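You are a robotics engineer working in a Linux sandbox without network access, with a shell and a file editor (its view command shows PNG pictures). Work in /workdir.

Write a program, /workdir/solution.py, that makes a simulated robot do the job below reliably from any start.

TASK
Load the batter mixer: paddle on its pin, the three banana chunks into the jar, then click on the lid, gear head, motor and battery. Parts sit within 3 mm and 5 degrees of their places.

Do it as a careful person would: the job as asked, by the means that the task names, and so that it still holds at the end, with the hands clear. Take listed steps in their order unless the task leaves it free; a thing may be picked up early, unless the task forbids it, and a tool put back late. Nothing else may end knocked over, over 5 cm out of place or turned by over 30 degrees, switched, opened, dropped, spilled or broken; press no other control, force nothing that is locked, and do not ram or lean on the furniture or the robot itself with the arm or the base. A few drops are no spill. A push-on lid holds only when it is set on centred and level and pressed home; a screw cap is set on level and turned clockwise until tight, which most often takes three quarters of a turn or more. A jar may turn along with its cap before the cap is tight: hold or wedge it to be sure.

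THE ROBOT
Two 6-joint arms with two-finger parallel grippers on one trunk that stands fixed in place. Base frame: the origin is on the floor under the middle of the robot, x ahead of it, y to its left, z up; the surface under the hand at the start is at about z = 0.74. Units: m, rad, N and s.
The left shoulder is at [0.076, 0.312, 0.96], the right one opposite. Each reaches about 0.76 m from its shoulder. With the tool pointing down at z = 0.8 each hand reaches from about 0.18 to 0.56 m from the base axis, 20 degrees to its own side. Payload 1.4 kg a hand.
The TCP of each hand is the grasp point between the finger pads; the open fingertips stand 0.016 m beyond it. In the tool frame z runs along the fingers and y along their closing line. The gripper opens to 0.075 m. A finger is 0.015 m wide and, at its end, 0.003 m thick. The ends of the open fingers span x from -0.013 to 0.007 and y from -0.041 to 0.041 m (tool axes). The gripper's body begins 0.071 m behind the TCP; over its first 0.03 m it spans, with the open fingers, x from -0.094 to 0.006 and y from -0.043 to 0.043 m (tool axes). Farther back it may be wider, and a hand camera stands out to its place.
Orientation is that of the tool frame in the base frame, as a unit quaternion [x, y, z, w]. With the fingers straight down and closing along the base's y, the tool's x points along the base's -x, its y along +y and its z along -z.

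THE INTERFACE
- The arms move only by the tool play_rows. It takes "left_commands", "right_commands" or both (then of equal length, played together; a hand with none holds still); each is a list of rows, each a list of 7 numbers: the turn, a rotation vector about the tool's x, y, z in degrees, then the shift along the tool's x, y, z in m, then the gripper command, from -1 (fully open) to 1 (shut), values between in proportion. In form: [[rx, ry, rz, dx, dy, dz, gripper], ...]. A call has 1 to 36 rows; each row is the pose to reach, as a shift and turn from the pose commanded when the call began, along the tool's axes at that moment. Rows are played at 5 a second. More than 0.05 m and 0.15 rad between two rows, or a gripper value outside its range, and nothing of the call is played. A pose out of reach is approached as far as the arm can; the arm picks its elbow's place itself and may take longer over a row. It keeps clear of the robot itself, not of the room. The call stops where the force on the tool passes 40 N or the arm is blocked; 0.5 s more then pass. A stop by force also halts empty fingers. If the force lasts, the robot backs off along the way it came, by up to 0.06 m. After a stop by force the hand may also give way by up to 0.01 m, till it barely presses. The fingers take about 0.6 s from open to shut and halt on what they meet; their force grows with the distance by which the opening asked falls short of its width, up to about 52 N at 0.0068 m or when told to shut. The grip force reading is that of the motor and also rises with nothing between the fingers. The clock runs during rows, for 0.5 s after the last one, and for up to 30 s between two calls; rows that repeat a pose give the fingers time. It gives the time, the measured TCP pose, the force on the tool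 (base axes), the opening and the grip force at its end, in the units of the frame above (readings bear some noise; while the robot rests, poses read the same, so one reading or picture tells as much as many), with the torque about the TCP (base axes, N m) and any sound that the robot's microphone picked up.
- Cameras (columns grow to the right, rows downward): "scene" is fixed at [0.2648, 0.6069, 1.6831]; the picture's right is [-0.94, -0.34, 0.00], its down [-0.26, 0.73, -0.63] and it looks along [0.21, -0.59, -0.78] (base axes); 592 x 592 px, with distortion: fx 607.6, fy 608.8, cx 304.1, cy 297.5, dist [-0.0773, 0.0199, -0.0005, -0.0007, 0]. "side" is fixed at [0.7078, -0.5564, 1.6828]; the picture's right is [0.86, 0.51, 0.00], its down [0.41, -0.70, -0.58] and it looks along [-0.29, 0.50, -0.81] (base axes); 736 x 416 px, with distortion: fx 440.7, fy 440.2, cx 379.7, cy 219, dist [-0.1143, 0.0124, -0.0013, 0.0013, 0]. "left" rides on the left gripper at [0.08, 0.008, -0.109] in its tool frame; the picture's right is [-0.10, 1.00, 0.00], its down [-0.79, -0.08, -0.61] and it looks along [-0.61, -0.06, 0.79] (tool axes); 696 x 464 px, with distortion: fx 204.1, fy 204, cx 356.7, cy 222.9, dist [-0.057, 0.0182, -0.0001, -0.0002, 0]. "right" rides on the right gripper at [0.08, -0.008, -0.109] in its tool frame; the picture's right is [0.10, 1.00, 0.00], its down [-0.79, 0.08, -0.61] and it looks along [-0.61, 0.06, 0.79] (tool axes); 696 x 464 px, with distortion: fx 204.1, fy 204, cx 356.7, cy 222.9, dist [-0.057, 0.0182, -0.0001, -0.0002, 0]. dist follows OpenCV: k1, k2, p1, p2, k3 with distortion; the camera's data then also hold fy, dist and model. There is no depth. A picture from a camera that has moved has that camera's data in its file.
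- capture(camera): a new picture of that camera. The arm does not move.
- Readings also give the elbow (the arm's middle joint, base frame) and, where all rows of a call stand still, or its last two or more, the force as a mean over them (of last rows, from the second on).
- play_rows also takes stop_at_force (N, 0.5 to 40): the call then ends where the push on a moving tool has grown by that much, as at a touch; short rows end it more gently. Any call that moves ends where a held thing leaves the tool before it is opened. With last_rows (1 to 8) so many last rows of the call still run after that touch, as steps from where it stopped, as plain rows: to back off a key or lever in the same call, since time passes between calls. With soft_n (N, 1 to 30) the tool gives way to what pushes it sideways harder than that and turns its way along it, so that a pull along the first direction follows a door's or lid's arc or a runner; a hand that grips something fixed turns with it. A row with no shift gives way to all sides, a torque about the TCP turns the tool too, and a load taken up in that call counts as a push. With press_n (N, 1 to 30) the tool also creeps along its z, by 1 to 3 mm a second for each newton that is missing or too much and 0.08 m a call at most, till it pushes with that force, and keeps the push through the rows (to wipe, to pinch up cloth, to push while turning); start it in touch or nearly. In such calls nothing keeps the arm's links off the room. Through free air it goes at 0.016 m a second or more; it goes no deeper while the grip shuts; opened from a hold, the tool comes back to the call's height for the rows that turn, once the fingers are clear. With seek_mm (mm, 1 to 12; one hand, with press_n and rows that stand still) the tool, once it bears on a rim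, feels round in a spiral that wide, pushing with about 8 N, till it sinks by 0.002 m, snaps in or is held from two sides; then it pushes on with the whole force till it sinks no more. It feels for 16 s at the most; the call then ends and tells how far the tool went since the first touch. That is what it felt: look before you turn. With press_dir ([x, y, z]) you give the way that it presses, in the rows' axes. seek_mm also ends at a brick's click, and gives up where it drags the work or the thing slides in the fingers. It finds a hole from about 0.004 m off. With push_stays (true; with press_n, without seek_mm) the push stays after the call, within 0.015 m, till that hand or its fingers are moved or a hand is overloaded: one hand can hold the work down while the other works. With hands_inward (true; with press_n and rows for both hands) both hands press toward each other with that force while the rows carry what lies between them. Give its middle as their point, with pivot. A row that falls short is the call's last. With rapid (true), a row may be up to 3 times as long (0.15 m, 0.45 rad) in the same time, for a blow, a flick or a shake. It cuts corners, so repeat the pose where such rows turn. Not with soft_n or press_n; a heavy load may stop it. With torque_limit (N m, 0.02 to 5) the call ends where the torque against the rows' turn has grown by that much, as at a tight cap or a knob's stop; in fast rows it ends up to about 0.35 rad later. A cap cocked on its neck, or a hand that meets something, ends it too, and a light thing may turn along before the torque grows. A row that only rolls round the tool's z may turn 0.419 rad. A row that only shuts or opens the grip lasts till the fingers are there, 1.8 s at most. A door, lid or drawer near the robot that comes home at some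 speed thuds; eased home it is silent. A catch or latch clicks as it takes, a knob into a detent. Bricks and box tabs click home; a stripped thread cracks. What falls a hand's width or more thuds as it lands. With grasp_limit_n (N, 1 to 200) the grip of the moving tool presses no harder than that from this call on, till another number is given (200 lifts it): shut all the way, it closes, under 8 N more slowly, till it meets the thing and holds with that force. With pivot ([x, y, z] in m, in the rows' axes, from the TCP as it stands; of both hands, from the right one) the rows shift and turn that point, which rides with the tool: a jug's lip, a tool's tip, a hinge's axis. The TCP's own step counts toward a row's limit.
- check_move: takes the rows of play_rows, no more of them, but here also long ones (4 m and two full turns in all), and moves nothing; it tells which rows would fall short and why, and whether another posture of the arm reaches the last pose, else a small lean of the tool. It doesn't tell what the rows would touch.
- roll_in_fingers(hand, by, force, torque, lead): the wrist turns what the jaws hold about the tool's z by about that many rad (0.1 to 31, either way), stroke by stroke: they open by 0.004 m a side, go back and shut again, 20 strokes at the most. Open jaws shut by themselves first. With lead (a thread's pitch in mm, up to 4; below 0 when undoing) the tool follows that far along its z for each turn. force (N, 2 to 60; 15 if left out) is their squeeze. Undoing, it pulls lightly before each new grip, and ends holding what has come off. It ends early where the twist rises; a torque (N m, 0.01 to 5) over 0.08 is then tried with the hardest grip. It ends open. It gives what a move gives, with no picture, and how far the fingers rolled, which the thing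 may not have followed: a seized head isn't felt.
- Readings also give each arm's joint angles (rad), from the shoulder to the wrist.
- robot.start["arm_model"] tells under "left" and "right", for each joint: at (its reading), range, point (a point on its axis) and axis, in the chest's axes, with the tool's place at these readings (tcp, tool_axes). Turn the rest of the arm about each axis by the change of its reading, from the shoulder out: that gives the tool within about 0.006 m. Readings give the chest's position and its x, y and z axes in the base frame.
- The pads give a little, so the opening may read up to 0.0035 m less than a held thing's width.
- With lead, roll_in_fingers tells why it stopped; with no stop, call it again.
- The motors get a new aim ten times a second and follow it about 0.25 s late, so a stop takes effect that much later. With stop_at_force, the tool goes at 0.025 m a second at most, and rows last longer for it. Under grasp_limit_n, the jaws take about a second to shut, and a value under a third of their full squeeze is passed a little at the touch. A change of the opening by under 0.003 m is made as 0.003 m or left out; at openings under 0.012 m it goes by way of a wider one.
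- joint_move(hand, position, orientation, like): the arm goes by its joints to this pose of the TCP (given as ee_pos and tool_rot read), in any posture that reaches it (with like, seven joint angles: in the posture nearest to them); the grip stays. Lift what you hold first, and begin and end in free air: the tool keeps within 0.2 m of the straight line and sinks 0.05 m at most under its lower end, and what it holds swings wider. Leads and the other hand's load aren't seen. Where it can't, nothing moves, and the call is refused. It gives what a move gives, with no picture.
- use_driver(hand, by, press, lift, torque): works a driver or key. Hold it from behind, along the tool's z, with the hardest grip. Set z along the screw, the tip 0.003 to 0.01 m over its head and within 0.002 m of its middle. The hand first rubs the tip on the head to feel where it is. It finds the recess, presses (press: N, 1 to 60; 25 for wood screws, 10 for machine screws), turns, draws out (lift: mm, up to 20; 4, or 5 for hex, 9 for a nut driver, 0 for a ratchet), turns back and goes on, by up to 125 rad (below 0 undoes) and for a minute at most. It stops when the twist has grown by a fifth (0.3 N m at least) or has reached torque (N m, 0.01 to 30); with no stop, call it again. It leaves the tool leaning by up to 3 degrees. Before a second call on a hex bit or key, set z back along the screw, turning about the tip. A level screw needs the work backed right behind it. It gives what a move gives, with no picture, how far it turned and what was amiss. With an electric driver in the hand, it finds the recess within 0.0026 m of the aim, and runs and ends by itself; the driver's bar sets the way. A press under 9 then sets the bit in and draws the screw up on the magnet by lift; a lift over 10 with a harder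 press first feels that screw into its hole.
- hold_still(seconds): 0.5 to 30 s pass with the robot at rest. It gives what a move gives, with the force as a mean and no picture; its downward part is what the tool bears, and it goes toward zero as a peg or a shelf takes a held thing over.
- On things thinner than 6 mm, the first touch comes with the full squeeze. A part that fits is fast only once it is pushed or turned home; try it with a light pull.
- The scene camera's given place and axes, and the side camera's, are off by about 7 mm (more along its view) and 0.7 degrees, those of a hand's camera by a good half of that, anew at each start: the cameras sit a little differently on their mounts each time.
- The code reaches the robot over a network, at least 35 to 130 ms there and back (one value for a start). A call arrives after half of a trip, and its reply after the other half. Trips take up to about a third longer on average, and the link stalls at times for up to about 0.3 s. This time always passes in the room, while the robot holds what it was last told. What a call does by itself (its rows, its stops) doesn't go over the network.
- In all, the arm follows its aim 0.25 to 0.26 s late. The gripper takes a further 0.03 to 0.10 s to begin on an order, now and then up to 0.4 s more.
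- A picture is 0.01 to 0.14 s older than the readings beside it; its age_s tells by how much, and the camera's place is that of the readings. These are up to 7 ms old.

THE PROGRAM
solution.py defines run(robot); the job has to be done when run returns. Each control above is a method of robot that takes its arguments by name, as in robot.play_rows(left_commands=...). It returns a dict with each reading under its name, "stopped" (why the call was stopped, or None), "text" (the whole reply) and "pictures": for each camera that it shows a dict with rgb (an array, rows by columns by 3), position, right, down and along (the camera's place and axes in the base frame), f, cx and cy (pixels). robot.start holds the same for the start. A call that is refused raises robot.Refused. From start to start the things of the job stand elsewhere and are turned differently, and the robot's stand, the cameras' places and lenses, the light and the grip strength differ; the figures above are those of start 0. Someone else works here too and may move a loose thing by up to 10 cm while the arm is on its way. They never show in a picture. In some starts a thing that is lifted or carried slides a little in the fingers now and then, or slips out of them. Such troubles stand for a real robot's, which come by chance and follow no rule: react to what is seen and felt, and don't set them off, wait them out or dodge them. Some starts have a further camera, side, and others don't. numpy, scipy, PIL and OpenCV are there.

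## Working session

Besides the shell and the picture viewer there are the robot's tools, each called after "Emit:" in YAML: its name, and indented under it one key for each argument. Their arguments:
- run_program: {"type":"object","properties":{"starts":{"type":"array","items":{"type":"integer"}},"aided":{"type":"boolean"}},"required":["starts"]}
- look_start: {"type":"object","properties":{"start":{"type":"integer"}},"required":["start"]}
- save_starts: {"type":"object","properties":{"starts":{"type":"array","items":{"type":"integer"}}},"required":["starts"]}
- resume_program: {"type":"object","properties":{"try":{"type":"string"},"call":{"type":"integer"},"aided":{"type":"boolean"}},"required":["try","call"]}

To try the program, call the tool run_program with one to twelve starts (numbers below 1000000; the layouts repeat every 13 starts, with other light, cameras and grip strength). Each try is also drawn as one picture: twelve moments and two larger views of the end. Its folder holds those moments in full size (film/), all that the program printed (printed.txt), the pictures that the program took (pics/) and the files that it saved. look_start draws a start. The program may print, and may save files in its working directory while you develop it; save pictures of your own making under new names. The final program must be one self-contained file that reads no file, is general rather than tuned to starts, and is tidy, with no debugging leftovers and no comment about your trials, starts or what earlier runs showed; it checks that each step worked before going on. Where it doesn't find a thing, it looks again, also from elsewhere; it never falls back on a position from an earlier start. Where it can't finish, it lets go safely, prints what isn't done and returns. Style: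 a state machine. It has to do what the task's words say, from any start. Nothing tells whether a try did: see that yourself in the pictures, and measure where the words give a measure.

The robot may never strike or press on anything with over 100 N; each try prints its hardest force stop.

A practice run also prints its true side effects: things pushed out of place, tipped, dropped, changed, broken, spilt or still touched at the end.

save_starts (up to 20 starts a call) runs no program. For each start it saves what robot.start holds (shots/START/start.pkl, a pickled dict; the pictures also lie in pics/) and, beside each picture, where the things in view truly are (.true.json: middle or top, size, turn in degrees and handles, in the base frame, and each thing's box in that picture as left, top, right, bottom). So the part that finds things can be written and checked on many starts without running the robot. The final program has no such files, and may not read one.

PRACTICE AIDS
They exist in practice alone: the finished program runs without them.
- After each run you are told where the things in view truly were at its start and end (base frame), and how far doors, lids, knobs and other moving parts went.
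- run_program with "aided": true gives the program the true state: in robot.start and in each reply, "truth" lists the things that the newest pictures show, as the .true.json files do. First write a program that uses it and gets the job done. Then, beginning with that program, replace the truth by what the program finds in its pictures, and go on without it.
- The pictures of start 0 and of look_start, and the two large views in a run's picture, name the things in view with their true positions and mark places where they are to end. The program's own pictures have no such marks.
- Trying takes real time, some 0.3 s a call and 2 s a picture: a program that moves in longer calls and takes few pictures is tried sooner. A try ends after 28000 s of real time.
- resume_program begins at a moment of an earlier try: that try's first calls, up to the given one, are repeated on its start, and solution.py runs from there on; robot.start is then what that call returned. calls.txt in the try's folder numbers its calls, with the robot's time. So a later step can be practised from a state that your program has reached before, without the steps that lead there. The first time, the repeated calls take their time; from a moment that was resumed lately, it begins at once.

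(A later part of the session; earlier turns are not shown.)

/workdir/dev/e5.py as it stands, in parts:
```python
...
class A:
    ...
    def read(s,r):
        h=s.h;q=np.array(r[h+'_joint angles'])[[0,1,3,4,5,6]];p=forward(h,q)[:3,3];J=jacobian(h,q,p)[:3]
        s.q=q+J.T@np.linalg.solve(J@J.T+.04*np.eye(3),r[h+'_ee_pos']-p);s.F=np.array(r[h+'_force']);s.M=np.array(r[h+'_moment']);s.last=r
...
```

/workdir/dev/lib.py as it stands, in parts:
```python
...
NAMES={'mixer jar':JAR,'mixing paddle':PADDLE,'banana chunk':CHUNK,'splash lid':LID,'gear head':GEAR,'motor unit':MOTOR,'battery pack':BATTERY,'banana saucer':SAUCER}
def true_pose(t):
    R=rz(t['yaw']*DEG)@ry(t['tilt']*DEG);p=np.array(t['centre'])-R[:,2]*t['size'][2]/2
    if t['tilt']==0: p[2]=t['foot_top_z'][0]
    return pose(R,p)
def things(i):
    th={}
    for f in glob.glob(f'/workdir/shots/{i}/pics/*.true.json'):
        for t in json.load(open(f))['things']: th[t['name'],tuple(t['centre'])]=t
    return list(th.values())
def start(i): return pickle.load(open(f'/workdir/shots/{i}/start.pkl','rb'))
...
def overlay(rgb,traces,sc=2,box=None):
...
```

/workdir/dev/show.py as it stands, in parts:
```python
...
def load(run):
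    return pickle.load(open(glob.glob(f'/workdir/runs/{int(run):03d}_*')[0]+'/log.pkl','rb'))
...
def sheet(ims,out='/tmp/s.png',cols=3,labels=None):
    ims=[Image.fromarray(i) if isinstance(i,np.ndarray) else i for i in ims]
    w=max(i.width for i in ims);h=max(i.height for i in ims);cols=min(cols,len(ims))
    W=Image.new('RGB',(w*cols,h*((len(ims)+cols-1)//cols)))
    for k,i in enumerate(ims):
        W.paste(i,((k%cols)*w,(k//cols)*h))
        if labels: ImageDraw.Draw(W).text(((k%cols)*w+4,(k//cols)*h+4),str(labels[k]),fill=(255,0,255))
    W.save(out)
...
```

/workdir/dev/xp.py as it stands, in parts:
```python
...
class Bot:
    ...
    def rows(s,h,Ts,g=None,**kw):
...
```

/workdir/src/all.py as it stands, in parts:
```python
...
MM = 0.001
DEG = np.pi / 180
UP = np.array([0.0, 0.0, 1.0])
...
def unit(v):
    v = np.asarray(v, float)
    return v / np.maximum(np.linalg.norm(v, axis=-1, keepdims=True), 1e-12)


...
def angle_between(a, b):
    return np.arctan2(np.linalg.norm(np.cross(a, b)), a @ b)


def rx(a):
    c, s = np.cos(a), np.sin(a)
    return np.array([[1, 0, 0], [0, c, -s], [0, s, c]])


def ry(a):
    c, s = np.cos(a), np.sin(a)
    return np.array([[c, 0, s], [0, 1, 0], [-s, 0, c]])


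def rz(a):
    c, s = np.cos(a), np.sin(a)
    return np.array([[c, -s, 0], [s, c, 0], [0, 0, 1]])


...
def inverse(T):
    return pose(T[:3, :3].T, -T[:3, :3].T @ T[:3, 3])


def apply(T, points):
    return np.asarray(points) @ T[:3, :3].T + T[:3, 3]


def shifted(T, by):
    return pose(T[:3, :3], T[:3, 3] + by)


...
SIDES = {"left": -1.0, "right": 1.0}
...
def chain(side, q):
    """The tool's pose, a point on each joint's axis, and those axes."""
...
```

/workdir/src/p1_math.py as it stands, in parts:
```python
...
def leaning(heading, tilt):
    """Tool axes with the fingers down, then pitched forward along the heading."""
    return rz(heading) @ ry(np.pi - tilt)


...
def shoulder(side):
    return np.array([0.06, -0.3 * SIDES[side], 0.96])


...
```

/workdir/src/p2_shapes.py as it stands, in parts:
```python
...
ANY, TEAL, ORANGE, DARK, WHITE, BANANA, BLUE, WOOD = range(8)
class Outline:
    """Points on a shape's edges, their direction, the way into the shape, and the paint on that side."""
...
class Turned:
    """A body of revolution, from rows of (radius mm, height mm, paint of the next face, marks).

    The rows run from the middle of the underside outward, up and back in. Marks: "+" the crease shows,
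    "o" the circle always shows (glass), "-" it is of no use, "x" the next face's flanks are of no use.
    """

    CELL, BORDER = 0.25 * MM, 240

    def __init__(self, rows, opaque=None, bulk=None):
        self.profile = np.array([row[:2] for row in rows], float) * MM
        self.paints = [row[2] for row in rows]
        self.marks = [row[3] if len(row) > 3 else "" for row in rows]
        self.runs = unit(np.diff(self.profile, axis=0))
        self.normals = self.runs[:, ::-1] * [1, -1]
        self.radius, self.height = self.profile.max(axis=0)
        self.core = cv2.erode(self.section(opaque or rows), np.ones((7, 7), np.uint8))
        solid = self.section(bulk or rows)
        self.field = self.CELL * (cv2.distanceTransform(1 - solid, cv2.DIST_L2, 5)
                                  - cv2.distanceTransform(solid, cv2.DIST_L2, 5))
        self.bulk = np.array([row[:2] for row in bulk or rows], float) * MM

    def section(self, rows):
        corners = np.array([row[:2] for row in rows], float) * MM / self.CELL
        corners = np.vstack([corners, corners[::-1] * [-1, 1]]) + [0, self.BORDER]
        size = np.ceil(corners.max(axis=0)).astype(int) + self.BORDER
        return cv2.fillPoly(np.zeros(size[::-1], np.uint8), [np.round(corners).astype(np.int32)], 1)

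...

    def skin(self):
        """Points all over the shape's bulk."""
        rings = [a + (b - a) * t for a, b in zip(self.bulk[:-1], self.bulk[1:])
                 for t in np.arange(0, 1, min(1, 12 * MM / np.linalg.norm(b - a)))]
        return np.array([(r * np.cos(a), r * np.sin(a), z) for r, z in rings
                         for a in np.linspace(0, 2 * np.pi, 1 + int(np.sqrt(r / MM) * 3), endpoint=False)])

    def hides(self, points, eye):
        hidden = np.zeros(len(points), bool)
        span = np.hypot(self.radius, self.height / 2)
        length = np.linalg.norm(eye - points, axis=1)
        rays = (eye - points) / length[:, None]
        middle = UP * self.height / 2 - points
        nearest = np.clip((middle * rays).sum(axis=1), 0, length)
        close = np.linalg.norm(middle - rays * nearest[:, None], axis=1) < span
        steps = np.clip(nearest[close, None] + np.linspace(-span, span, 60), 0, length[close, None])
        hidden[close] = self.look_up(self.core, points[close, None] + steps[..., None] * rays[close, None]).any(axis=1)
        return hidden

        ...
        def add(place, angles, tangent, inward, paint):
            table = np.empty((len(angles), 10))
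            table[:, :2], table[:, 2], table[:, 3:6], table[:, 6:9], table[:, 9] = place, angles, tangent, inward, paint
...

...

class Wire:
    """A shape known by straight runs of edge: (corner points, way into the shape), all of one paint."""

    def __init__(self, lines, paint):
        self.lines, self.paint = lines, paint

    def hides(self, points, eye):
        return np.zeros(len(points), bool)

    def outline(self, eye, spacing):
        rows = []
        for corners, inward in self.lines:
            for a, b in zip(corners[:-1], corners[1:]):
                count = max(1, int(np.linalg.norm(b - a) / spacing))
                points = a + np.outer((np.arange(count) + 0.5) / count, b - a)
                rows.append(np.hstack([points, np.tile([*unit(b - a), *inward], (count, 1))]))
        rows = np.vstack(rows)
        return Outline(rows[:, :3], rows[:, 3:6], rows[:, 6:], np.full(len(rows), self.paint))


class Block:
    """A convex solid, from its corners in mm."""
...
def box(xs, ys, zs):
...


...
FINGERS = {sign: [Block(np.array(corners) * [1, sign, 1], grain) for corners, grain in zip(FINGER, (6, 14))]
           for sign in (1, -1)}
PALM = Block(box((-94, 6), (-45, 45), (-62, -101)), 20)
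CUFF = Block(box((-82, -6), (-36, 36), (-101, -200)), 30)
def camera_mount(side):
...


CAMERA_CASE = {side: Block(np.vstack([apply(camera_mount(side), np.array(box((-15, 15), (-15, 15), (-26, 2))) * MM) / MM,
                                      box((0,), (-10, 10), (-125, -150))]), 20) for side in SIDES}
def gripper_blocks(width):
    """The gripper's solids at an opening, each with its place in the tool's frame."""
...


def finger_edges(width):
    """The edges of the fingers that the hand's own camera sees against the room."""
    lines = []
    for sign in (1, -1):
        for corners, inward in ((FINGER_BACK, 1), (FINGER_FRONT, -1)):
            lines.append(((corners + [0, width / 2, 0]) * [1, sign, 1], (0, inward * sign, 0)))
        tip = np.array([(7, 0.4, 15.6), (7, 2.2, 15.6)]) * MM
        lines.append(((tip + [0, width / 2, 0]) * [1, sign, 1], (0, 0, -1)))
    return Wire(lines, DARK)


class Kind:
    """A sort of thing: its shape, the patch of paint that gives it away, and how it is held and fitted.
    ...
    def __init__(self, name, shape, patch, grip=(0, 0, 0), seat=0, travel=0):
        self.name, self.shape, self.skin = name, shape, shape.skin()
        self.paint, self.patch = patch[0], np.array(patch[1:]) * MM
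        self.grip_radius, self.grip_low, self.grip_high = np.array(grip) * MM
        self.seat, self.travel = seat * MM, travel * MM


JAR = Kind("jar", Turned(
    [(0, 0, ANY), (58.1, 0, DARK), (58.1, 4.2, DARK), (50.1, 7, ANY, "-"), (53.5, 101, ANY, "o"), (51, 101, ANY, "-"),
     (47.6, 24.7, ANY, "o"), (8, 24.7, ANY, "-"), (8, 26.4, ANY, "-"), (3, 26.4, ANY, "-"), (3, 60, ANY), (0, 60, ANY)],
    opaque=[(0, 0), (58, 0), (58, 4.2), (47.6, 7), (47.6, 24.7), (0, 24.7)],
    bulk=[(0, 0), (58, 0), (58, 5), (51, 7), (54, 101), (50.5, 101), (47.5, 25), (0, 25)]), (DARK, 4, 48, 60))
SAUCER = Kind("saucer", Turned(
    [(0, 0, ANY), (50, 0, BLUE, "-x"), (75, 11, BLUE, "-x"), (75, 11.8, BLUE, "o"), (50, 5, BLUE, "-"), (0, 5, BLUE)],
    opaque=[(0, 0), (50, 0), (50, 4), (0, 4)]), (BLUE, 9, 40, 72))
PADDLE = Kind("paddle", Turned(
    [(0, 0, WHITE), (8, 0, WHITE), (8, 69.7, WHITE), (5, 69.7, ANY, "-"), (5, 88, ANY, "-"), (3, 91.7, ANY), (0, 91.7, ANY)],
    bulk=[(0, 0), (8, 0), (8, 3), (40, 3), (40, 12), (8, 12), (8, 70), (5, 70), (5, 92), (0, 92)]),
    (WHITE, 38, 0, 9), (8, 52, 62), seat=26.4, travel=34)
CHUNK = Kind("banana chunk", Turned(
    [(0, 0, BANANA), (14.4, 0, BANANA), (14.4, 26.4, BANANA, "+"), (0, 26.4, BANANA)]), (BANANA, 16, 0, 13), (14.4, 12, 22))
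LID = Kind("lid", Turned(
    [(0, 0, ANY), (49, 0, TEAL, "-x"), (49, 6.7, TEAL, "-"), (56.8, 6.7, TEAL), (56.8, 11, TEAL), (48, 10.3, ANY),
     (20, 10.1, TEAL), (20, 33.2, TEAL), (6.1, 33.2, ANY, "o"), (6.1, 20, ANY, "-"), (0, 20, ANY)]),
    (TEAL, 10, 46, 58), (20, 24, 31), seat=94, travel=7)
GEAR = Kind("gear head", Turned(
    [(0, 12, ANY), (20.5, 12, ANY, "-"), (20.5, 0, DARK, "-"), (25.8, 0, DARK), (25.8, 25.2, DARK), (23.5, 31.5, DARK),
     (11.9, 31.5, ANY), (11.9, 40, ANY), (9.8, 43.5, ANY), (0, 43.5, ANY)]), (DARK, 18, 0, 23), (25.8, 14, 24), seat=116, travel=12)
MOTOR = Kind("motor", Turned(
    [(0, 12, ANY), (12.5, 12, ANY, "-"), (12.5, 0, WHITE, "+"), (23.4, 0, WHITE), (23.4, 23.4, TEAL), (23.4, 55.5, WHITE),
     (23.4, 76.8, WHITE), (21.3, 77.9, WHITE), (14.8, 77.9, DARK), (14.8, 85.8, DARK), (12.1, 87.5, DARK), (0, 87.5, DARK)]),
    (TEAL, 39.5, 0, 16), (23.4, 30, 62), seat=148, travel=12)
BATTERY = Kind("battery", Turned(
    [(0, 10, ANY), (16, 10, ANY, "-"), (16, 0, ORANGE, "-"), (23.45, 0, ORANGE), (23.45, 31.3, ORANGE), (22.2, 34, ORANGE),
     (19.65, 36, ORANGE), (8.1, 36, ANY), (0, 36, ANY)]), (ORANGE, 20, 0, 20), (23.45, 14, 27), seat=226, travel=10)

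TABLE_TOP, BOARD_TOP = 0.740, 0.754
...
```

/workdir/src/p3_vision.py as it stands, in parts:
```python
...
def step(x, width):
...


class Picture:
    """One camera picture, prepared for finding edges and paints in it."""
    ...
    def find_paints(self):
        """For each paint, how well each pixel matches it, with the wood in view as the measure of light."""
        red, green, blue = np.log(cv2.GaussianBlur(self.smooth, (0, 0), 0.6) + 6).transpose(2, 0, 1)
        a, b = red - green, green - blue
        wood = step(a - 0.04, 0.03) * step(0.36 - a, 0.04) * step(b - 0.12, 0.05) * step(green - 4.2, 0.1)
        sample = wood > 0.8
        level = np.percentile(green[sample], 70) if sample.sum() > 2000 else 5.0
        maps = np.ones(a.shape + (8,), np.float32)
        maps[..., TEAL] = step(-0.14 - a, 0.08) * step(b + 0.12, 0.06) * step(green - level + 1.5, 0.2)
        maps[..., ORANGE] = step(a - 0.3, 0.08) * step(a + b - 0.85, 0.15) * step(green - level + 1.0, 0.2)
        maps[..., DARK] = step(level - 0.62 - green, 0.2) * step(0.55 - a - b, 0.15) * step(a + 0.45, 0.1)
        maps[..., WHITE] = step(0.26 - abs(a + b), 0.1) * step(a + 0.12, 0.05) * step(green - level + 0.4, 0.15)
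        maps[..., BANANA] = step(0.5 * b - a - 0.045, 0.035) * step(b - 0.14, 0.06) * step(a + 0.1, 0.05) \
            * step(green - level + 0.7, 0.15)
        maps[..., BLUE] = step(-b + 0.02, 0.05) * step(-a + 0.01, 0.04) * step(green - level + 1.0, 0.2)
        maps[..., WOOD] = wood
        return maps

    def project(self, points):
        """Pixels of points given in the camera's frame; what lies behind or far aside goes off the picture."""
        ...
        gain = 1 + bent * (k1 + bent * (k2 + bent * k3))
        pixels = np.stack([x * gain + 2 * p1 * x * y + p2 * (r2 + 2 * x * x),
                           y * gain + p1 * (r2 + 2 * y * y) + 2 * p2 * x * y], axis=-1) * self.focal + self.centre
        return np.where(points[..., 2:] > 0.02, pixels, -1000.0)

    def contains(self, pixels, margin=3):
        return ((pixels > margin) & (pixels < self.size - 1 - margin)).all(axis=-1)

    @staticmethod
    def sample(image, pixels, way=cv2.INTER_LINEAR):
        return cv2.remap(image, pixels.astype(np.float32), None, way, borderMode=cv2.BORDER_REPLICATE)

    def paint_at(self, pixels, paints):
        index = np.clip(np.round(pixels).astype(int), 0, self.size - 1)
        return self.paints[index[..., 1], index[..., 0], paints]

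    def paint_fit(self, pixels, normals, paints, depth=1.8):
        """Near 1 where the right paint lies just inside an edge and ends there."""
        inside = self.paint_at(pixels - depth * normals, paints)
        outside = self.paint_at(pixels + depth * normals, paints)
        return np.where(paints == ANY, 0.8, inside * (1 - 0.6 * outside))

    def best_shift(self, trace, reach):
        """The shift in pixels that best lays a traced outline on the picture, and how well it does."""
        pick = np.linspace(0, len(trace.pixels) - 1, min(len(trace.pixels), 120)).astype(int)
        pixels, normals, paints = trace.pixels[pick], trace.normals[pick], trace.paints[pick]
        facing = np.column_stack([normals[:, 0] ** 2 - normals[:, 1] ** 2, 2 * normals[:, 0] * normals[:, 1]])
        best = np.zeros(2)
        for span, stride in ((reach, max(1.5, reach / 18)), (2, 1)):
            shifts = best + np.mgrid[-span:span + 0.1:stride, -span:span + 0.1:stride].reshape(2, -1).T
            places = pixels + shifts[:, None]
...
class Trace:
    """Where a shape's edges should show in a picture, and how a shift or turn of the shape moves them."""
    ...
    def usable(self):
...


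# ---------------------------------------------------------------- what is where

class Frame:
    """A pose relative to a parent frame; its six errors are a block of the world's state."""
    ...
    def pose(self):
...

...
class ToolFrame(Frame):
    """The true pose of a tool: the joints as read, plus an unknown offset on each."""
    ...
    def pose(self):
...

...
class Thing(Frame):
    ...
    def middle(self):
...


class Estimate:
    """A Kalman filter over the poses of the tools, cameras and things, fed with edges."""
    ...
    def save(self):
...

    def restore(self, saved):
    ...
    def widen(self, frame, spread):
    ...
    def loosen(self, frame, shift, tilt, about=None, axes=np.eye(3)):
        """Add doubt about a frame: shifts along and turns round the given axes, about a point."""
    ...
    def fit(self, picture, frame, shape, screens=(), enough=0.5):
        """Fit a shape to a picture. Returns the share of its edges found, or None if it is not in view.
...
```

View /tmp/s.png

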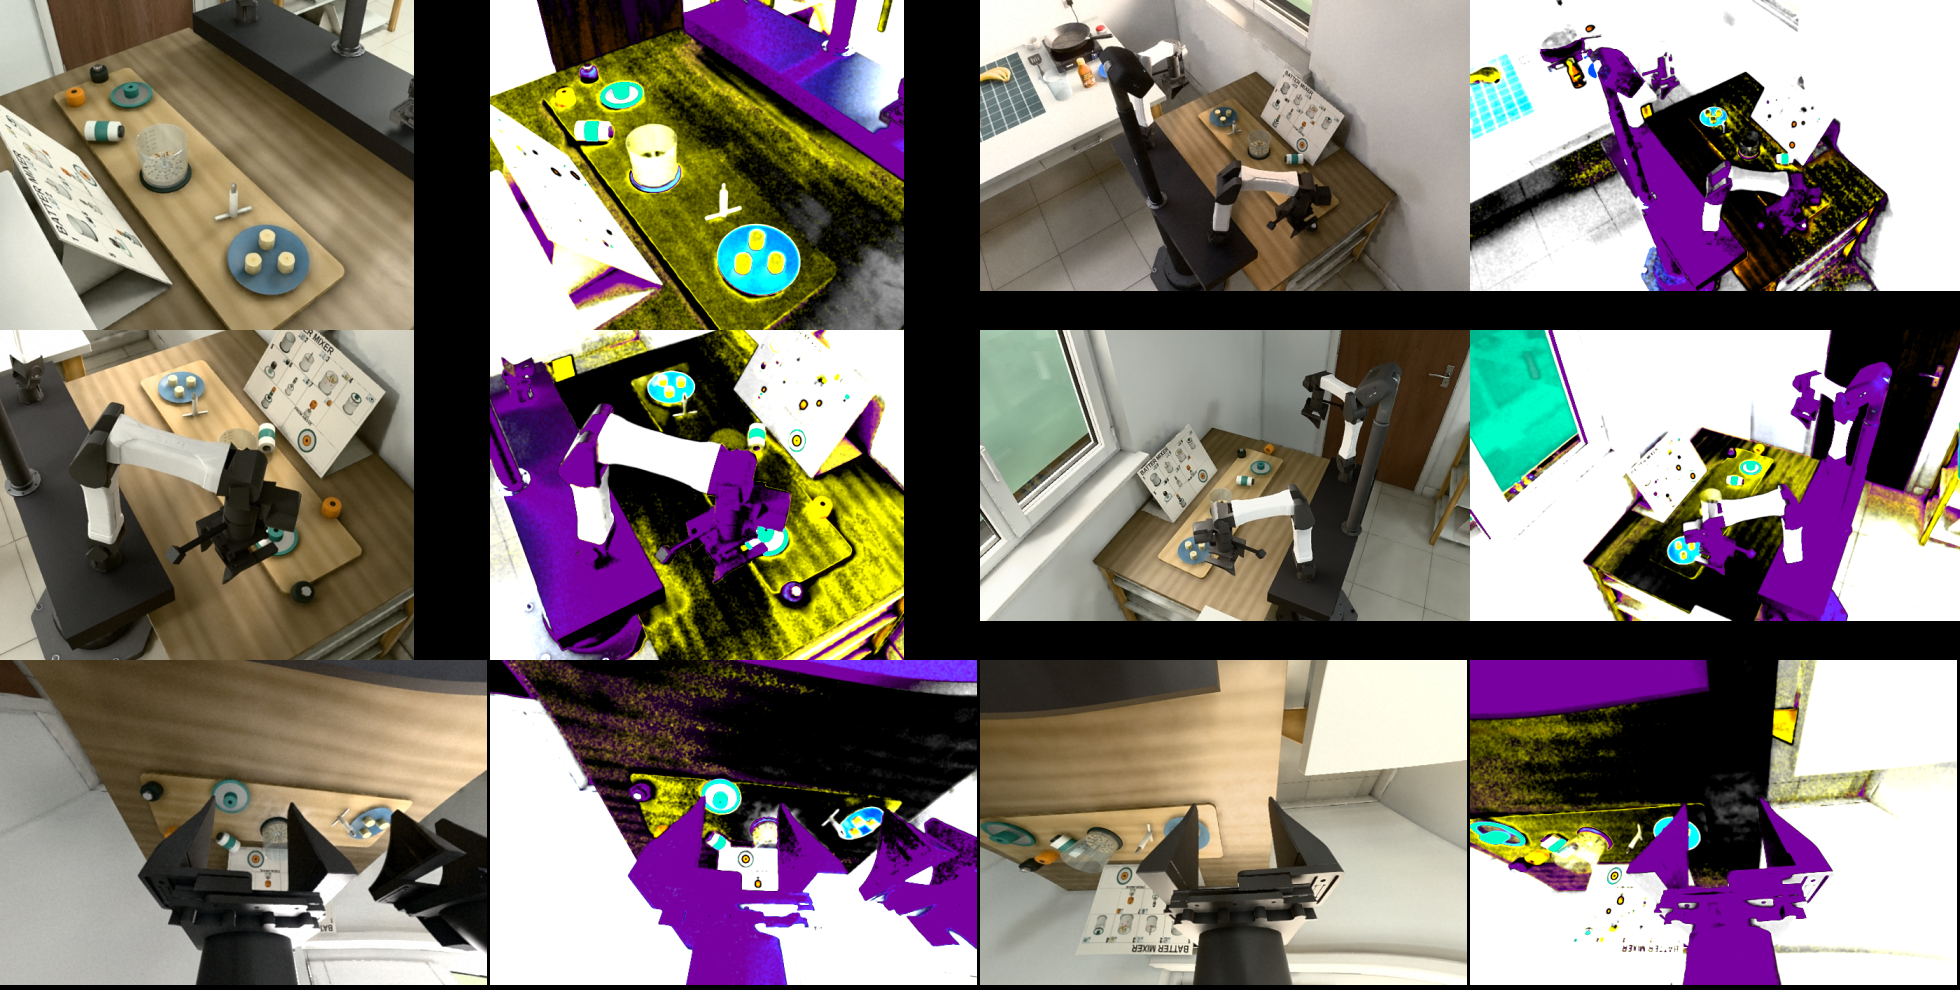

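```bash
cd /workdir/src && python3 - <<'E'
s=open('p3_vision.py').read()
s=s.replace('''        sample = wood > 0.8
        level = np.percentile(green[sample], 70) if sample.sum() > 2000 else 5.0
''','''        yellow, sample = 0.5 * b - a, wood > 0.8
        level, usual = (np.percentile(green[sample], 70), np.median(yellow[sample])) if sample.sum() > 2000 else (5.0, 0.0)
''')
s=s.replace('''step(0.5 * b - a - 0.045, 0.035) * step(b - 0.14, 0.06) * step(a + 0.1, 0.05) \\
            * step(green - level + 0.7, 0.15)''','''step(yellow - usual - 0.045, 0.03) * step(b - 0.14, 0.06) * step(0.17 - abs(a - 0.09), 0.04) \\
            * step(green - level + 0.7, 0.15)''')
s+='''

def resting_turns(kind, fallen):
    """Ways in which a thing may lie, as (turn, height of its patch over the surface)."""
    height, radius = kind.patch[0], kind.shape.radius
    ways = [(np.eye(3), height)]
    if kind in (JAR, SAUCER):
        return ways
    if kind in (GEAR, BATTERY) or fallen:
        ways += [(rz(a) @ ry(25 * DEG), height) for a in np.arange(6) * 60 * DEG]
    if kind in (MOTOR, BATTERY) or (fallen and kind is not LID):
        ways += [(rz(a) @ ry(90 * DEG), kind.grip_radius) for a in np.arange(20) * 18 * DEG]
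    if fallen and radius > kind.shape.height / 2:
        ways += [(rx(np.pi), kind.shape.height - height)]
    return ways


def propose(picture, kind, screens, allowed, fallen):
    """Poses at which a kind of thing may be in a picture, the likeliest first."""
    cell = 4 * MM
    grid = np.mgrid[0.15:0.8:cell, -0.75:0.75:cell].transpose(1, 2, 0)
    level, (_, inner, outer) = BOARD_TOP - 3 * MM, kind.patch
    radii = np.hypot(*np.mgrid[-24:25, -24:25]) * cell
    patch, round_it = (radii >= inner) & (radii <= outer), (radii > outer + 14 * MM) & (radii < outer + 30 * MM)
    kernel = patch / patch.sum() - 0.8 * round_it / round_it.sum()
    camera = picture.frame.pose()
    eye, found = camera[:3, 3], []
    ways = resting_turns(kind, fallen)
    for height in sorted({height for _, height in ways}):
        places = np.dstack([grid, np.full(grid.shape[:2], level + height)])
        pixels = picture.project(apply(inverse(camera), places))
        seen = picture.contains(pixels)
        paint = cv2.GaussianBlur(picture.paints[..., kind.paint], (0, 0), 1)
        response = cv2.filter2D(picture.sample(paint, pixels) * seen, -1, kernel) * (seen & allowed(grid))
        peaks = (response >= cv2.dilate(response, np.ones((9, 9)))) & (response > 0.12)
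        seeds = places[peaks][np.argsort(-response[peaks])]
        for screen, place in screens:
            seeds = seeds[~screen.hides(apply(place, seeds + UP * 0.01), apply(place, eye))]
        for seed in seeds[:8]:
            tried = []
            for R in [R for R, each in ways if each == height]:
                T, score = pose(R, seed - R[:, 2] * kind.patch[0]), 0
                for reach in (14 * MM + outer / 5, 3 * MM):
                    trace = Trace(picture, kind.shape, T, screens, spacing=3)
                    if not trace.usable():
                        break
                    shift, score = picture.best_shift(trace, max(3, reach * trace.scale))
                    score *= min(1, 0.4 + trace.share)
                    T = shifted(T, [*np.linalg.solve(trace.motion.mean(axis=0)[:, :2], shift), 0])
                    if score < 0.15:
                        break
                tried.append((score, T))
            found += sorted(tried, key=lambda each: -each[0])[:2]
    return [T for score, T in sorted(found, key=lambda each: -each[0]) if score > 0.2]
'''
open('p3_vision.py','w').write(s)
s=open('p2_shapes.py').read()
s=s.replace("    return Wire(lines, DARK)","    return Wire(lines, ANY)")
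s=s.replace('''def finger_edges(width):''','''UPPER_LINK = Block(box((-42, 42), (-42, 42), (-30, 300)), 60)
FORE_LINK = Block(box((-42, 42), (-38, 38), (-40, 280)), 60)
WRIST_LINK = Block(box((-40, 40), (-38, 38), (-30, 110)), 40)


def arm_blocks(side, q, width):
    """All of an arm's solids, each with its pose."""
    T, points, axes = chain(side, q)
    blocks = [(block, T @ place) for block, place in gripper_blocks(width)] + [(CAMERA_CASE[side], T)]
    for block, a, b in zip((WRIST_LINK, FORE_LINK, UPPER_LINK), points[3:0:-1], points[4:1:-1]):
        blocks.append((block, pose(np.column_stack([np.cross(axes[1], unit(b - a)), axes[1], unit(b - a)]), a)))
    return blocks


def finger_edges(width):''')
open('p2_shapes.py','w').write(s)
E
cd ../dev; cat > t2.py <<'E'
from lib import *
from multiprocessing import Pool
def camT(d):
    u,_,v=np.linalg.svd(np.c_[d['right'],d['down'],d['along']]);return pose(u@v,d['position'])
def setup(s,c):
    E=Estimate();d=s['pictures'][c];screens=[]
    for h in SIDES:
        q=np.array(s[h+'_joint angles'])[[0,1,3,4,5,6]]
        if h==c:
            tool=E.add(ToolFrame(h,q));E.widen(tool,np.full(6,1.5*DEG));cam=E.add(Frame(tool,camera_mount(h)));E.loosen(cam,2.5*MM,.4*DEG)
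            ql=E.fit(Picture(d,cam),tool,finger_edges(.075),enough=.3)
        screens+=[(b,inverse(T)) for b,T in arm_blocks(h,q,.075) if not(h==c and b not in FINGERS[1]+FINGERS[-1]+[PALM,CUFF])]
    if c not in SIDES: cam=E.add(Frame(None,camT(d)));E.loosen(cam,6*MM,.6*DEG);ql=None
    else: screens=[(b,inverse(T)) for b,T in arm_blocks(c,tool.joints,.075)[:6]]+[x for x in screens[(0 if c=='right' else 10):][:10]][:10 if c=='right' else 10]
    return E,Picture(d,cam),screens,ql
def job(i):
    s=start(i);th=[t for t in things(i) if t['name'] in NAMES];out=[]
    for c in s['pictures']:
        E,pic,screens,ql=setup(s,c)
        if ql is not None: out.append((i,c,'fingers',ql,(inverse(camera_mount(c))@pic.frame.local)[:3,3]*1000))
        for k in (JAR,SAUCER,PADDLE,CHUNK,LID,GEAR,MOTOR,BATTERY):
            t0=time.time();res=[]
            for T in propose(pic,k,screens,lambda g:g[...,0]>.24,False)[:5]:
                sv=E.save();t=E.add(Thing(k,T));lying=abs(T[2,2])<.5
                E.loosen(t,[.01,.01,.005],[.06,.06,.3] if lying else [.1,.1,.01],t.middle())
                q=E.fit(pic,t,k.shape,screens,0.01) or 0
                tt=min((x for x in th if NAMES[x['name']] is k),key=lambda x:np.linalg.norm(t.middle()-x['centre']))
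                res.append((q,np.linalg.norm(t.middle()-tt['centre'])*1000,angle_between(t.pose()[:3,2],true_pose(tt)[:3,2])/DEG,t.pose()));E.restore(sv)
            share=max(Trace(pic,k.shape,true_pose(x),screens).share for x in th if NAMES[x['name']] is k)
            out.append((i,c,k.name,res,share,time.time()-t0))
    return out
if __name__=='__main__':
    cv2.setNumThreads(1)
    with Pool(2) as p: out=sum(p.map(job,eval(sys.argv[1])),[])
    pickle.dump(out,open('t2.pkl','wb'))
    print('fingers',np.sort([o[3] for o in out if o[2]=='fingers']))
    for k in (JAR,SAUCER,PADDLE,CHUNK,LID,GEAR,MOTOR,BATTERY):
        for grp in(('scene','side'),('left','right')):
            o=[x for x in out if x[2]==k.name and x[1] in grp];lim=25 if grp[0]=='scene' else 45
            good=[max([r[0] for r in x[3] if r[1]<lim and r[2]<35],default=0) for x in o if x[4]>.8]
            bad=sorted([(round(max([r[0] for r in x[3] if not(r[1]<lim and r[2]<35)],default=0),2),x[0],x[1]) for x in o])[::-1]
            print(k.name,grp[0],len(good),'true',np.percentile(good,[0,10,25,50,90]) if good else '', 'miss',[(x[0],x[1]) for x in o if x[4]>.8 and not any(r[1]<lim and r[2]<35 and r[0]>.25 for r in x[3])][:4],'false',[(float(a),b,c) for a,b,c in bad[:3]],'t %.1f'%np.mean([x[5] for x in o]))
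E
export OMP_NUM_THREADS=1 OPENBLAS_NUM_THREADS=1; time python3 t2.py "STARTS[:14]"
```

```text
fingers [0.87 0.91 0.91 0.92 0.92 0.93 0.93 0.93 0.93 0.94 0.94 0.94 0.94 0.95 0.95 0.95 0.95 0.95 0.95 0.95 0.95 0.95 0.95 0.95 0.97 0.97 0.97 0.97]
jar scene 21 true [0.   0.59 0.61 0.64 0.72] miss [(12, 'side')] false [(0.64, 4, 'scene'), (0.49, 12, 'side'), (0.42, 13, 'side')] t 0.2
jar left 17 true [0.   0.25 0.54 0.62 0.65] miss [(7, 'right'), (10, 'right')] false [(0.64, 10, 'right'), (0.57, 7, 'right'), (0.46, 8, 'right')] t 0.1
saucer scene 25 true [0.   0.15 0.47 0.52 0.61] miss [(2, 'side'), (7, 'scene'), (11, 'scene')] false [(0.6, 11, 'scene'), (0.58, 7, 'scene'), (0.4, 2, 'side')] t 0.1
saucer left 10 true [0.   0.   0.   0.   0.32] miss [(0, 'right'), (1, 'right'), (2, 'right'), (6, 'right')] false [(0.42, 0, 'right'), (0.4, 1, 'right'), (0.36, 12, 'right')] t 0.0
paddle scene 25 true [0.   0.   0.   0.   0.84] miss [(0, 'side'), (1, 'scene'), (1, 'side'), (2, 'side')] false [(0.81, 9, 'scene'), (0.74, 3, 'side'), (0.7, 5, 'side')] t 0.1
paddle left 18 true [0.   0.   0.   0.42 0.7 ] miss [(0, 'right'), (3, 'right'), (4, 'right'), (6, 'right')] false [(0.72, 1, 'right'), (0.69, 0, 'right'), (0.65, 8, 'left')] t 0.1
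banana chunk scene 27 true [0.   0.28 0.65 0.76 0.84] miss [(2, 'side'), (7, 'scene'), (10, 'scene')] false [(0.87, 7, 'scene'), (0.8, 11, 'scene'), (0.8, 1, 'scene')] t 0.1
banana chunk left 23 true [0.   0.48 0.63 0.67 0.82] miss [(10, 'right'), (12, 'right')] false [(0.76, 8, 'right'), (0.71, 0, 'right'), (0.7, 7, 'right')] t 0.1
lid scene 23 true [0.73 0.76 0.8  0.84 0.87] miss [] false [(0.87, 10, 'scene'), (0.87, 2, 'side'), (0.35, 0, 'scene')] t 0.1
lid left 15 true [0.   0.   0.59 0.7  0.81] miss [(5, 'left'), (6, 'left'), (10, 'left')] false [(0.68, 11, 'left'), (0.63, 6, 'left'), (0.62, 8, 'left')] t 0.1
gear head scene 23 true [0.   0.   0.31 0.45 0.57] miss [(6, 'scene'), (8, 'side'), (10, 'scene'), (13, 'scene')] false [(0.68, 7, 'side'), (0.57, 0, 'side'), (0.55, 3, 'scene')] t 0.3
gear head left 19 true [0.   0.   0.12 0.41 0.53] miss [(4, 'left'), (6, 'left'), (9, 'left'), (10, 'right')] false [(0.59, 0, 'right'), (0.46, 6, 'right'), (0.45, 0, 'left')] t 0.2
motor scene 23 true [0.   0.   0.59 0.72 0.84] miss [(2, 'side'), (4, 'scene'), (4, 'side'), (10, 'scene')] false [(0.84, 4, 'scene'), (0.8, 2, 'side'), (0.78, 12, 'scene')] t 0.9
motor left 13 true [0.   0.   0.   0.55 0.63] miss [(0, 'left'), (4, 'right'), (5, 'left'), (7, 'left')] false [(0.64, 4, 'right'), (0.54, 10, 'right'), (0.54, 3, 'left')] t 0.6
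battery scene 26 true [0.   0.   0.54 0.79 0.9 ] miss [(1, 'side'), (3, 'scene'), (3, 'side'), (5, 'side')] false [(0.98, 10, 'scene'), (0.96, 3, 'side'), (0.9, 1, 'scene')] t 0.5
battery left 21 true [0.   0.   0.   0.64 0.88] miss [(3, 'right'), (3, 'left'), (4, 'left'), (5, 'left')] false [(0.92, 3, 'right'), (0.91, 8, 'right'), (0.88, 11, 'right')] t 0.3
real	1m1.641s
user	1m47.395s
sys	0m0.554s
```

```bash
cd /workdir/dev; cat > t3.py <<'E'
from t2 import *
out=pickle.load(open('t2.pkl','rb'));ims=[];lab=[]
K={k.name:k for k in NAMES.values()}
for i,c,n in eval(sys.argv[1]):
    o=[x for x in out if x[:3]==(i,c,n)][0];print(i,c,n,[tuple(round(float(v),2) for v in r[:3]) for r in o[3]])
    s=start(i);E,pic,screens,_=setup(s,c);k=K[n]
    T=max(o[3],key=lambda r:r[0])[3] if o[3] else true_pose([t for t in things(i) if NAMES.get(t['name']) is k][0])
    tr=Trace(pic,k.shape,T);u=tr.pixels.mean(0)
    ims.append(overlay(s['pictures'][c]['rgb'],[tr],3,(u[0]-50,u[1]-50,u[0]+50,u[1]+50)));lab.append(f'{i} {c} {n} {len(o[3])}')
sheet(ims,cols=6,labels=lab)
E
python3 t3.py "[(4,'scene','jar'),(11,'scene','saucer'),(9,'scene','paddle'),(1,'scene','paddle'),(3,'side','paddle'),(1,'scene','banana chunk'),(10,'scene','lid'),(7,'side','gear head'),(6,'scene','gear head'),(0,'side','gear head'),(4,'scene','motor'),(12,'scene','motor'),(10,'scene','battery'),(1,'scene','battery'),(3,'side','battery'),(8,'right','battery'),(0,'right','gear head'),(0,'right','paddle')]"
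```

```text
4 scene jar [(0.75, 11.57, 0.67), (0.64, 46.76, 0.09)]
11 scene saucer [(0.6, 33.27, 7.27), (0.6, 32.6, 7.32)]
9 scene paddle [(0.81, 228.07, 1.98), (0.59, 349.96, 4.38), (0.47, 459.18, 5.28), (0.33, 519.45, 3.73), (0.49, 460.45, 6.65)]
1 scene paddle [(0.23, 368.27, 2.95), (0.36, 364.86, 4.4), (0.28, 403.62, 1.81), (0.35, 331.6, 3.74)]
3 side paddle [(0.45, 821.2, 3.55), (0.5, 450.86, 7.72), (0.42, 487.97, 4.82), (0.74, 36.66, 0.51), (0.34, 428.68, 2.88)]
1 scene banana chunk [(0.8, 27.11, 1.77), (0.82, 24.96, 2.36), (0.78, 25.24, 1.54), (0.31, 457.64, 10.16)]
10 scene lid [(0.88, 24.85, 1.67), (0.87, 20.51, 1.49), (0.87, 45.71, 2.23)]
7 side gear head [(0.59, 372.69, 27.81), (0.68, 375.48, 2.06), (0.31, 7.76, 22.87), (0.4, 5.76, 1.88), (0.39, 410.59, 21.38)]
6 scene gear head [(0.36, 396.88, 22.43), (0.35, 400.58, 21.36), (0.35, 401.59, 1.7), (0.35, 395.48, 1.01), (0.26, 432.29, 21.65)]
0 side gear head [(0.7, 6.06, 6.83), (0.5, 6.83, 27.07), (0.57, 466.98, 27.34), (0.56, 466.72, 20.6), (0.32, 678.68, 25.51)]
4 scene motor [(0.84, 11.67, 89.75), (0.66, 25.43, 89.22), (0.25, 162.63, 96.98), (0.23, 161.87, 90.06), (0.29, 169.45, 141.24)]
12 scene motor [(0.78, 5.52, 175.39), (0.78, 6.11, 175.42), (0.2, 213.6, 81.52), (0.19, 212.88, 87.08), (0.24, 215.59, 67.85)]
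10 scene battery [(0.98, 38.76, 41.74), (0.97, 36.44, 42.06), (0.77, 40.06, 104.24), (0.73, 42.18, 96.78), (0.27, 393.55, 49.6)]
1 scene battery [(0.9, 17.17, 89.43), (0.91, 16.68, 1.51), (0.61, 19.45, 95.55), (0.87, 16.85, 6.63)]
3 side battery [(0.96, 6.89, 55.45), (0.96, 4.16, 55.48), (0.58, 9.14, 58.16), (0.47, 9.65, 70.81), (0.42, 1078.7, 91.44)]
8 right battery [(0.9, 33.12, 90.11), (0.91, 32.77, 90.13), (0.89, 33.38, 1.14), (0.74, 35.69, 24.01)]
0 right gear head [(0.4, 13.23, 24.74), (0.51, 9.95, 2.41), (0.49, 411.0, 29.48), (0.59, 413.09, 21.51)]
0 right paddle [(0.69, 73.79, 4.79), (0.52, 726.44, 2.22), (0.29, 489.91, 4.72)]
```

View /tmp/s.png

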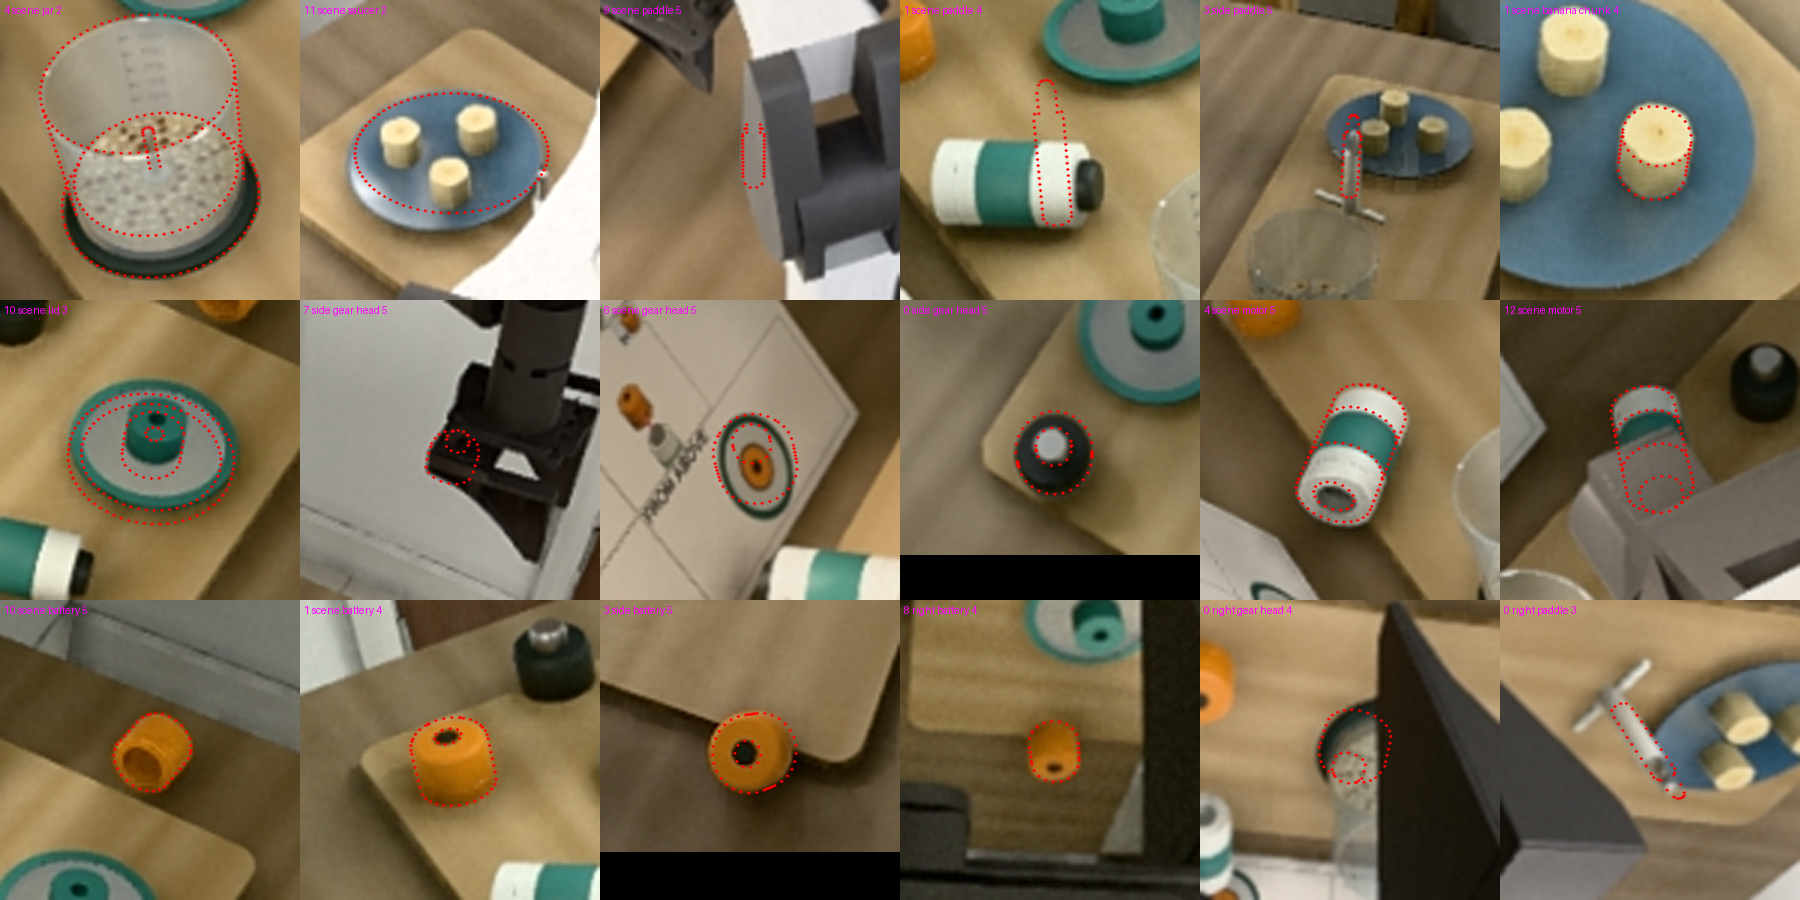

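```bash
cd /workdir/src && python3 - <<'E'
s=open('p2_shapes.py').read()
s=s.replace('''    The rows run from the middle of the underside outward, up and back in. Marks: "+" the crease shows,
    "o" the circle always shows (glass), "-" it is of no use, "x" the next face's flanks are of no use.
''','''    The rows run from the middle of the underside outward, up and back in. A paint below zero means any but that.
    Marks: "+" the crease shows, "o" the circle always shows (glass), "-" the circle is of no use,
    "x" the next face's flanks are of no use.
''')
s=s.replace('''        self.paints = [row[2] for row in rows]
''','''        self.paints = [max(row[2], ANY) for row in rows]
''')
s=s.replace('''        self.bulk = np.array([row[:2] for row in bulk or rows], float) * MM
''','''        self.skin = self.dots(bulk or rows, 12 * MM)[:, :3]
        self.faces = self.dots([row[:3] for row in rows], self.radius / 8 + MM)
''')
a=s.index('    def skin(self):');b=s.index('    def hides(self, points, eye):')
s=s[:a]+'''    @staticmethod
    def dots(rows, spacing):
        """Rows of point, normal and paint all over a profile's surface."""
        dots = []
        for first, second in zip(rows[:-1], rows[1:]):
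            a, b = np.array(first[:2]) * MM, np.array(second[:2]) * MM
            (up, out), count = unit(b - a) * [-1, 1], 1 + int(np.linalg.norm(b - a) / spacing)
            painted = len(first) == 3
            for r, z in a + np.outer((np.arange(count) + 0.5 * painted) / count, b - a):
                for angle in np.linspace(0, 2 * np.pi, 1 + int(min(6 * r / spacing + 3, 24)), endpoint=False):
                    c, s = np.cos(angle), np.sin(angle)
                    dots.append((r * c, r * s, z, out * c, out * s, up, first[2] if painted else ANY))
        return np.array(dots)

'''+s[b:]
s=s.replace('''class Wire:''','''class Crossed:
    """A body of revolution with a bar through it."""

    def __init__(self, stem, bar, place):
        self.stem, self.bar, self.place, self.back = stem, bar, place, inverse(place)
        self.radius, self.height, self.distance = stem.radius, stem.height, stem.distance
        self.skin = np.vstack([stem.skin, apply(place, bar.skin)])
        self.faces = stem.faces

    def hides(self, points, eye):
        return self.stem.hides(points, eye) | self.bar.hides(apply(self.back, points), apply(self.back, eye))

    def outline(self, eye, spacing):
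        stem, bar, R = self.stem.outline(eye, spacing), self.bar.outline(apply(self.back, eye), spacing), self.place[:3, :3]
        return Outline(np.vstack([stem.points, apply(self.place, bar.points)]), np.vstack([stem.tangents, bar.tangents @ R.T]),
                       np.vstack([stem.inwards, bar.inwards @ R.T]), np.concatenate([stem.paints, bar.paints]))


class Wire:''')
s=s.replace("        self.name, self.shape, self.skin = name, shape, shape.skin()","        self.name, self.shape = name, shape")
a=s.index('PADDLE = Kind(');b=s.index('CHUNK = Kind(')
s=s[:a]+'''PADDLE = Kind("paddle", Crossed(
    Turned([(0, 0, ANY), (8, 0, WHITE), (8, 69.7, WHITE), (5, 69.7, ANY, "-"), (5, 88, ANY, "-"), (3, 91.7, ANY),
            (0, 91.7, ANY)]),
    Turned([(0, -40, WHITE), (2.2, -39.3, WHITE), (3.4, -37, WHITE, "-"), (3.4, 37, WHITE, "-"), (2.2, 39.3, WHITE),
            (0, 40, WHITE)]), pose(ry(np.pi / 2), UP * 7 * MM)),
    (WHITE, 38, 0, 9), (8, 52, 62), seat=26.4, travel=34)
'''+s[b:]
s=s.replace("(48, 10.3, ANY),","(48, 10.3, -TEAL),")
s=s.replace("(11.9, 31.5, ANY), (11.9, 40, ANY), (9.8, 43.5, ANY), (0, 43.5, ANY)]),","(11.9, 31.5, ANY), (11.9, 40, ANY), (9.8, 43.5, -DARK), (0, 43.5, ANY)]),")
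s=s.replace('''(16, 0, ORANGE, "-")''','''(16, 0, ORANGE, "+")''').replace("(8.1, 36, ANY), (0, 36, ANY)","(8.1, 36, -ORANGE), (0, 36, ANY)")
s=s.replace('''    [(0, 10, ANY), (16, 10, ANY, "-"),''','''    [(0, 10, -DARK), (16, 10, ANY, "-"),''')
s=s.replace('''        solid = self.section(bulk or rows)
''','''        solid = self.section(bulk or rows)
''')
s=s.replace('''        corners = np.vstack([corners, corners[::-1] * [-1, 1]]) + [0, self.BORDER]''','''        corners = np.vstack([corners, corners[::-1] * [-1, 1]]) + [0, self.BORDER]''')
s=s.replace('''    def hides(self, points, eye):
        hidden = np.zeros(len(points), bool)
        span = np.hypot(self.radius, self.height / 2)''','''    def hides(self, points, eye):
        hidden = np.zeros(len(points), bool)
        low = self.profile[:, 1].min()
        span = np.hypot(self.radius, (self.height - low) / 2)''').replace("middle = UP * self.height / 2 - points","middle = UP * (self.height + low) / 2 - points")
open('p2_shapes.py','w').write(s)

s=open('p3_vision.py').read()
s=s.replace('''

# ---------------------------------------------------------------- what is where''','''

def paint_match(picture, shape, T, screens):
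    """How well the faces of a shape at a pose have their paints in a picture, from 0 to 1."""
    camera = picture.frame.pose()
    eye = apply(inverse(T), camera[:3, 3])
    facing = (unit(eye - shape.faces[:, :3]) * shape.faces[:, 3:6]).sum(axis=1)
    faces = shape.faces[(facing > 0.35) & (shape.faces[:, 6] != ANY)]
    faces = faces[~shape.hides(faces[:, :3], eye)]
    for screen, place in screens:
        faces = faces[~screen.hides(apply(place @ T, faces[:, :3]), apply(place, camera[:3, 3]))]
    pixels, paints = picture.project(apply(inverse(camera) @ T, faces[:, :3])), faces[:, 6].astype(int)
    match = abs((paints < 0) - picture.paint_at(pixels, abs(paints)))
    groups = [(paints == paint) & picture.contains(pixels) for paint in set(paints)]
    return np.prod([match[group].mean() for group in groups if group.sum() >= 4])


# ---------------------------------------------------------------- what is where''')
s=s.replace('''    ways = [(np.eye(3), height)]
''','''    ways = [(rz(a), height) for a in np.arange(8 if kind is PADDLE else 1) * 22.5 * DEG]
''')
s=s.replace("ways += [(rz(a) @ ry(90 * DEG), kind.grip_radius)","ways += [(rz(a) @ ry(90 * DEG) @ rz(90 * DEG), kind.grip_radius)")
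s=s.replace('''    kernel = patch / patch.sum() - 0.8 * round_it / round_it.sum()
''','')
s=s.replace('''        paint = cv2.GaussianBlur(picture.paints[..., kind.paint], (0, 0), 1)
        response = cv2.filter2D(picture.sample(paint, pixels) * seen, -1, kernel) * (seen & allowed(grid))
''','''        paint, wood = [picture.sample(picture.paints[..., each].copy(), pixels) * seen for each in (kind.paint, WOOD)]
        if kind is CHUNK:
            wood = 1 - paint
        response = (cv2.filter2D(paint, -1, patch / patch.sum()) - 0.5 * cv2.filter2D(paint, -1, round_it / round_it.sum())) \\
            * (0.3 + cv2.filter2D(wood, -1, round_it / round_it.sum())) * (seen & allowed(grid))
''')
s=s.replace('''                tried.append((score, T))
''','''                if score >= 0.15:
                    tried.append((score * (0.3 + 0.7 * paint_match(picture, kind.shape, T, screens)), T))
''').replace("found += sorted(tried, key=lambda each: -each[0])[:2]","found += sorted(tried, key=lambda each: -each[0])[:3]").replace("if score > 0.2]","if score > 0.12]")
open('p3_vision.py','w').write(s)
E
cat > ../dev/e6.py <<'E'
import pickle
def run(robot):
    out=[];cmd={}
    def at(h,b,r,z,t):
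        b=b*DEG*SIDES[h];p=shoulder(h)+[r*np.cos(b),r*np.sin(b),z-.96];return pose(leaning(b,t*DEG),p)
    def jm(h,T): return robot.joint_move(hand=h,position=T[:3,3].tolist(),orientation=Rotation.from_matrix(T[:3,:3]).as_quat().tolist())
    try:
        for h in SIDES: jm(h,at(h,0,.37,.98,50))
        for h in SIDES:
            for v in((-22,.37,.96,45),(30,.37,.98,55),(0,.37,.98,50)):
                r=jm(h,at(h,*v));c=robot.capture(camera=h)
                out.append((h,v,{k:x for k,x in r.items() if k not in('truth','text')},c['pictures'][h],c['truth']))
    finally: pickle.dump(out,open('sv.pkl','wb'))
E
cat p1_math.py ../dev/e6.py > ../solution.py; cd ../dev; python3 -c "
from lib import *
print([(k.name,len(k.shape.skin),len(k.shape.faces)) for k in NAMES.values()], sum(len(b.points) for b,T in arm_blocks('left',np.ones(6),.05)))"
```

```text
[('jar', 594, 961), ('paddle', 136, 1252), ('banana chunk', 65, 460), ('lid', 310, 454), ('gear head', 159, 593), ('motor', 210, 969), ('battery', 130, 553), ('saucer', 344, 345)] 540
```

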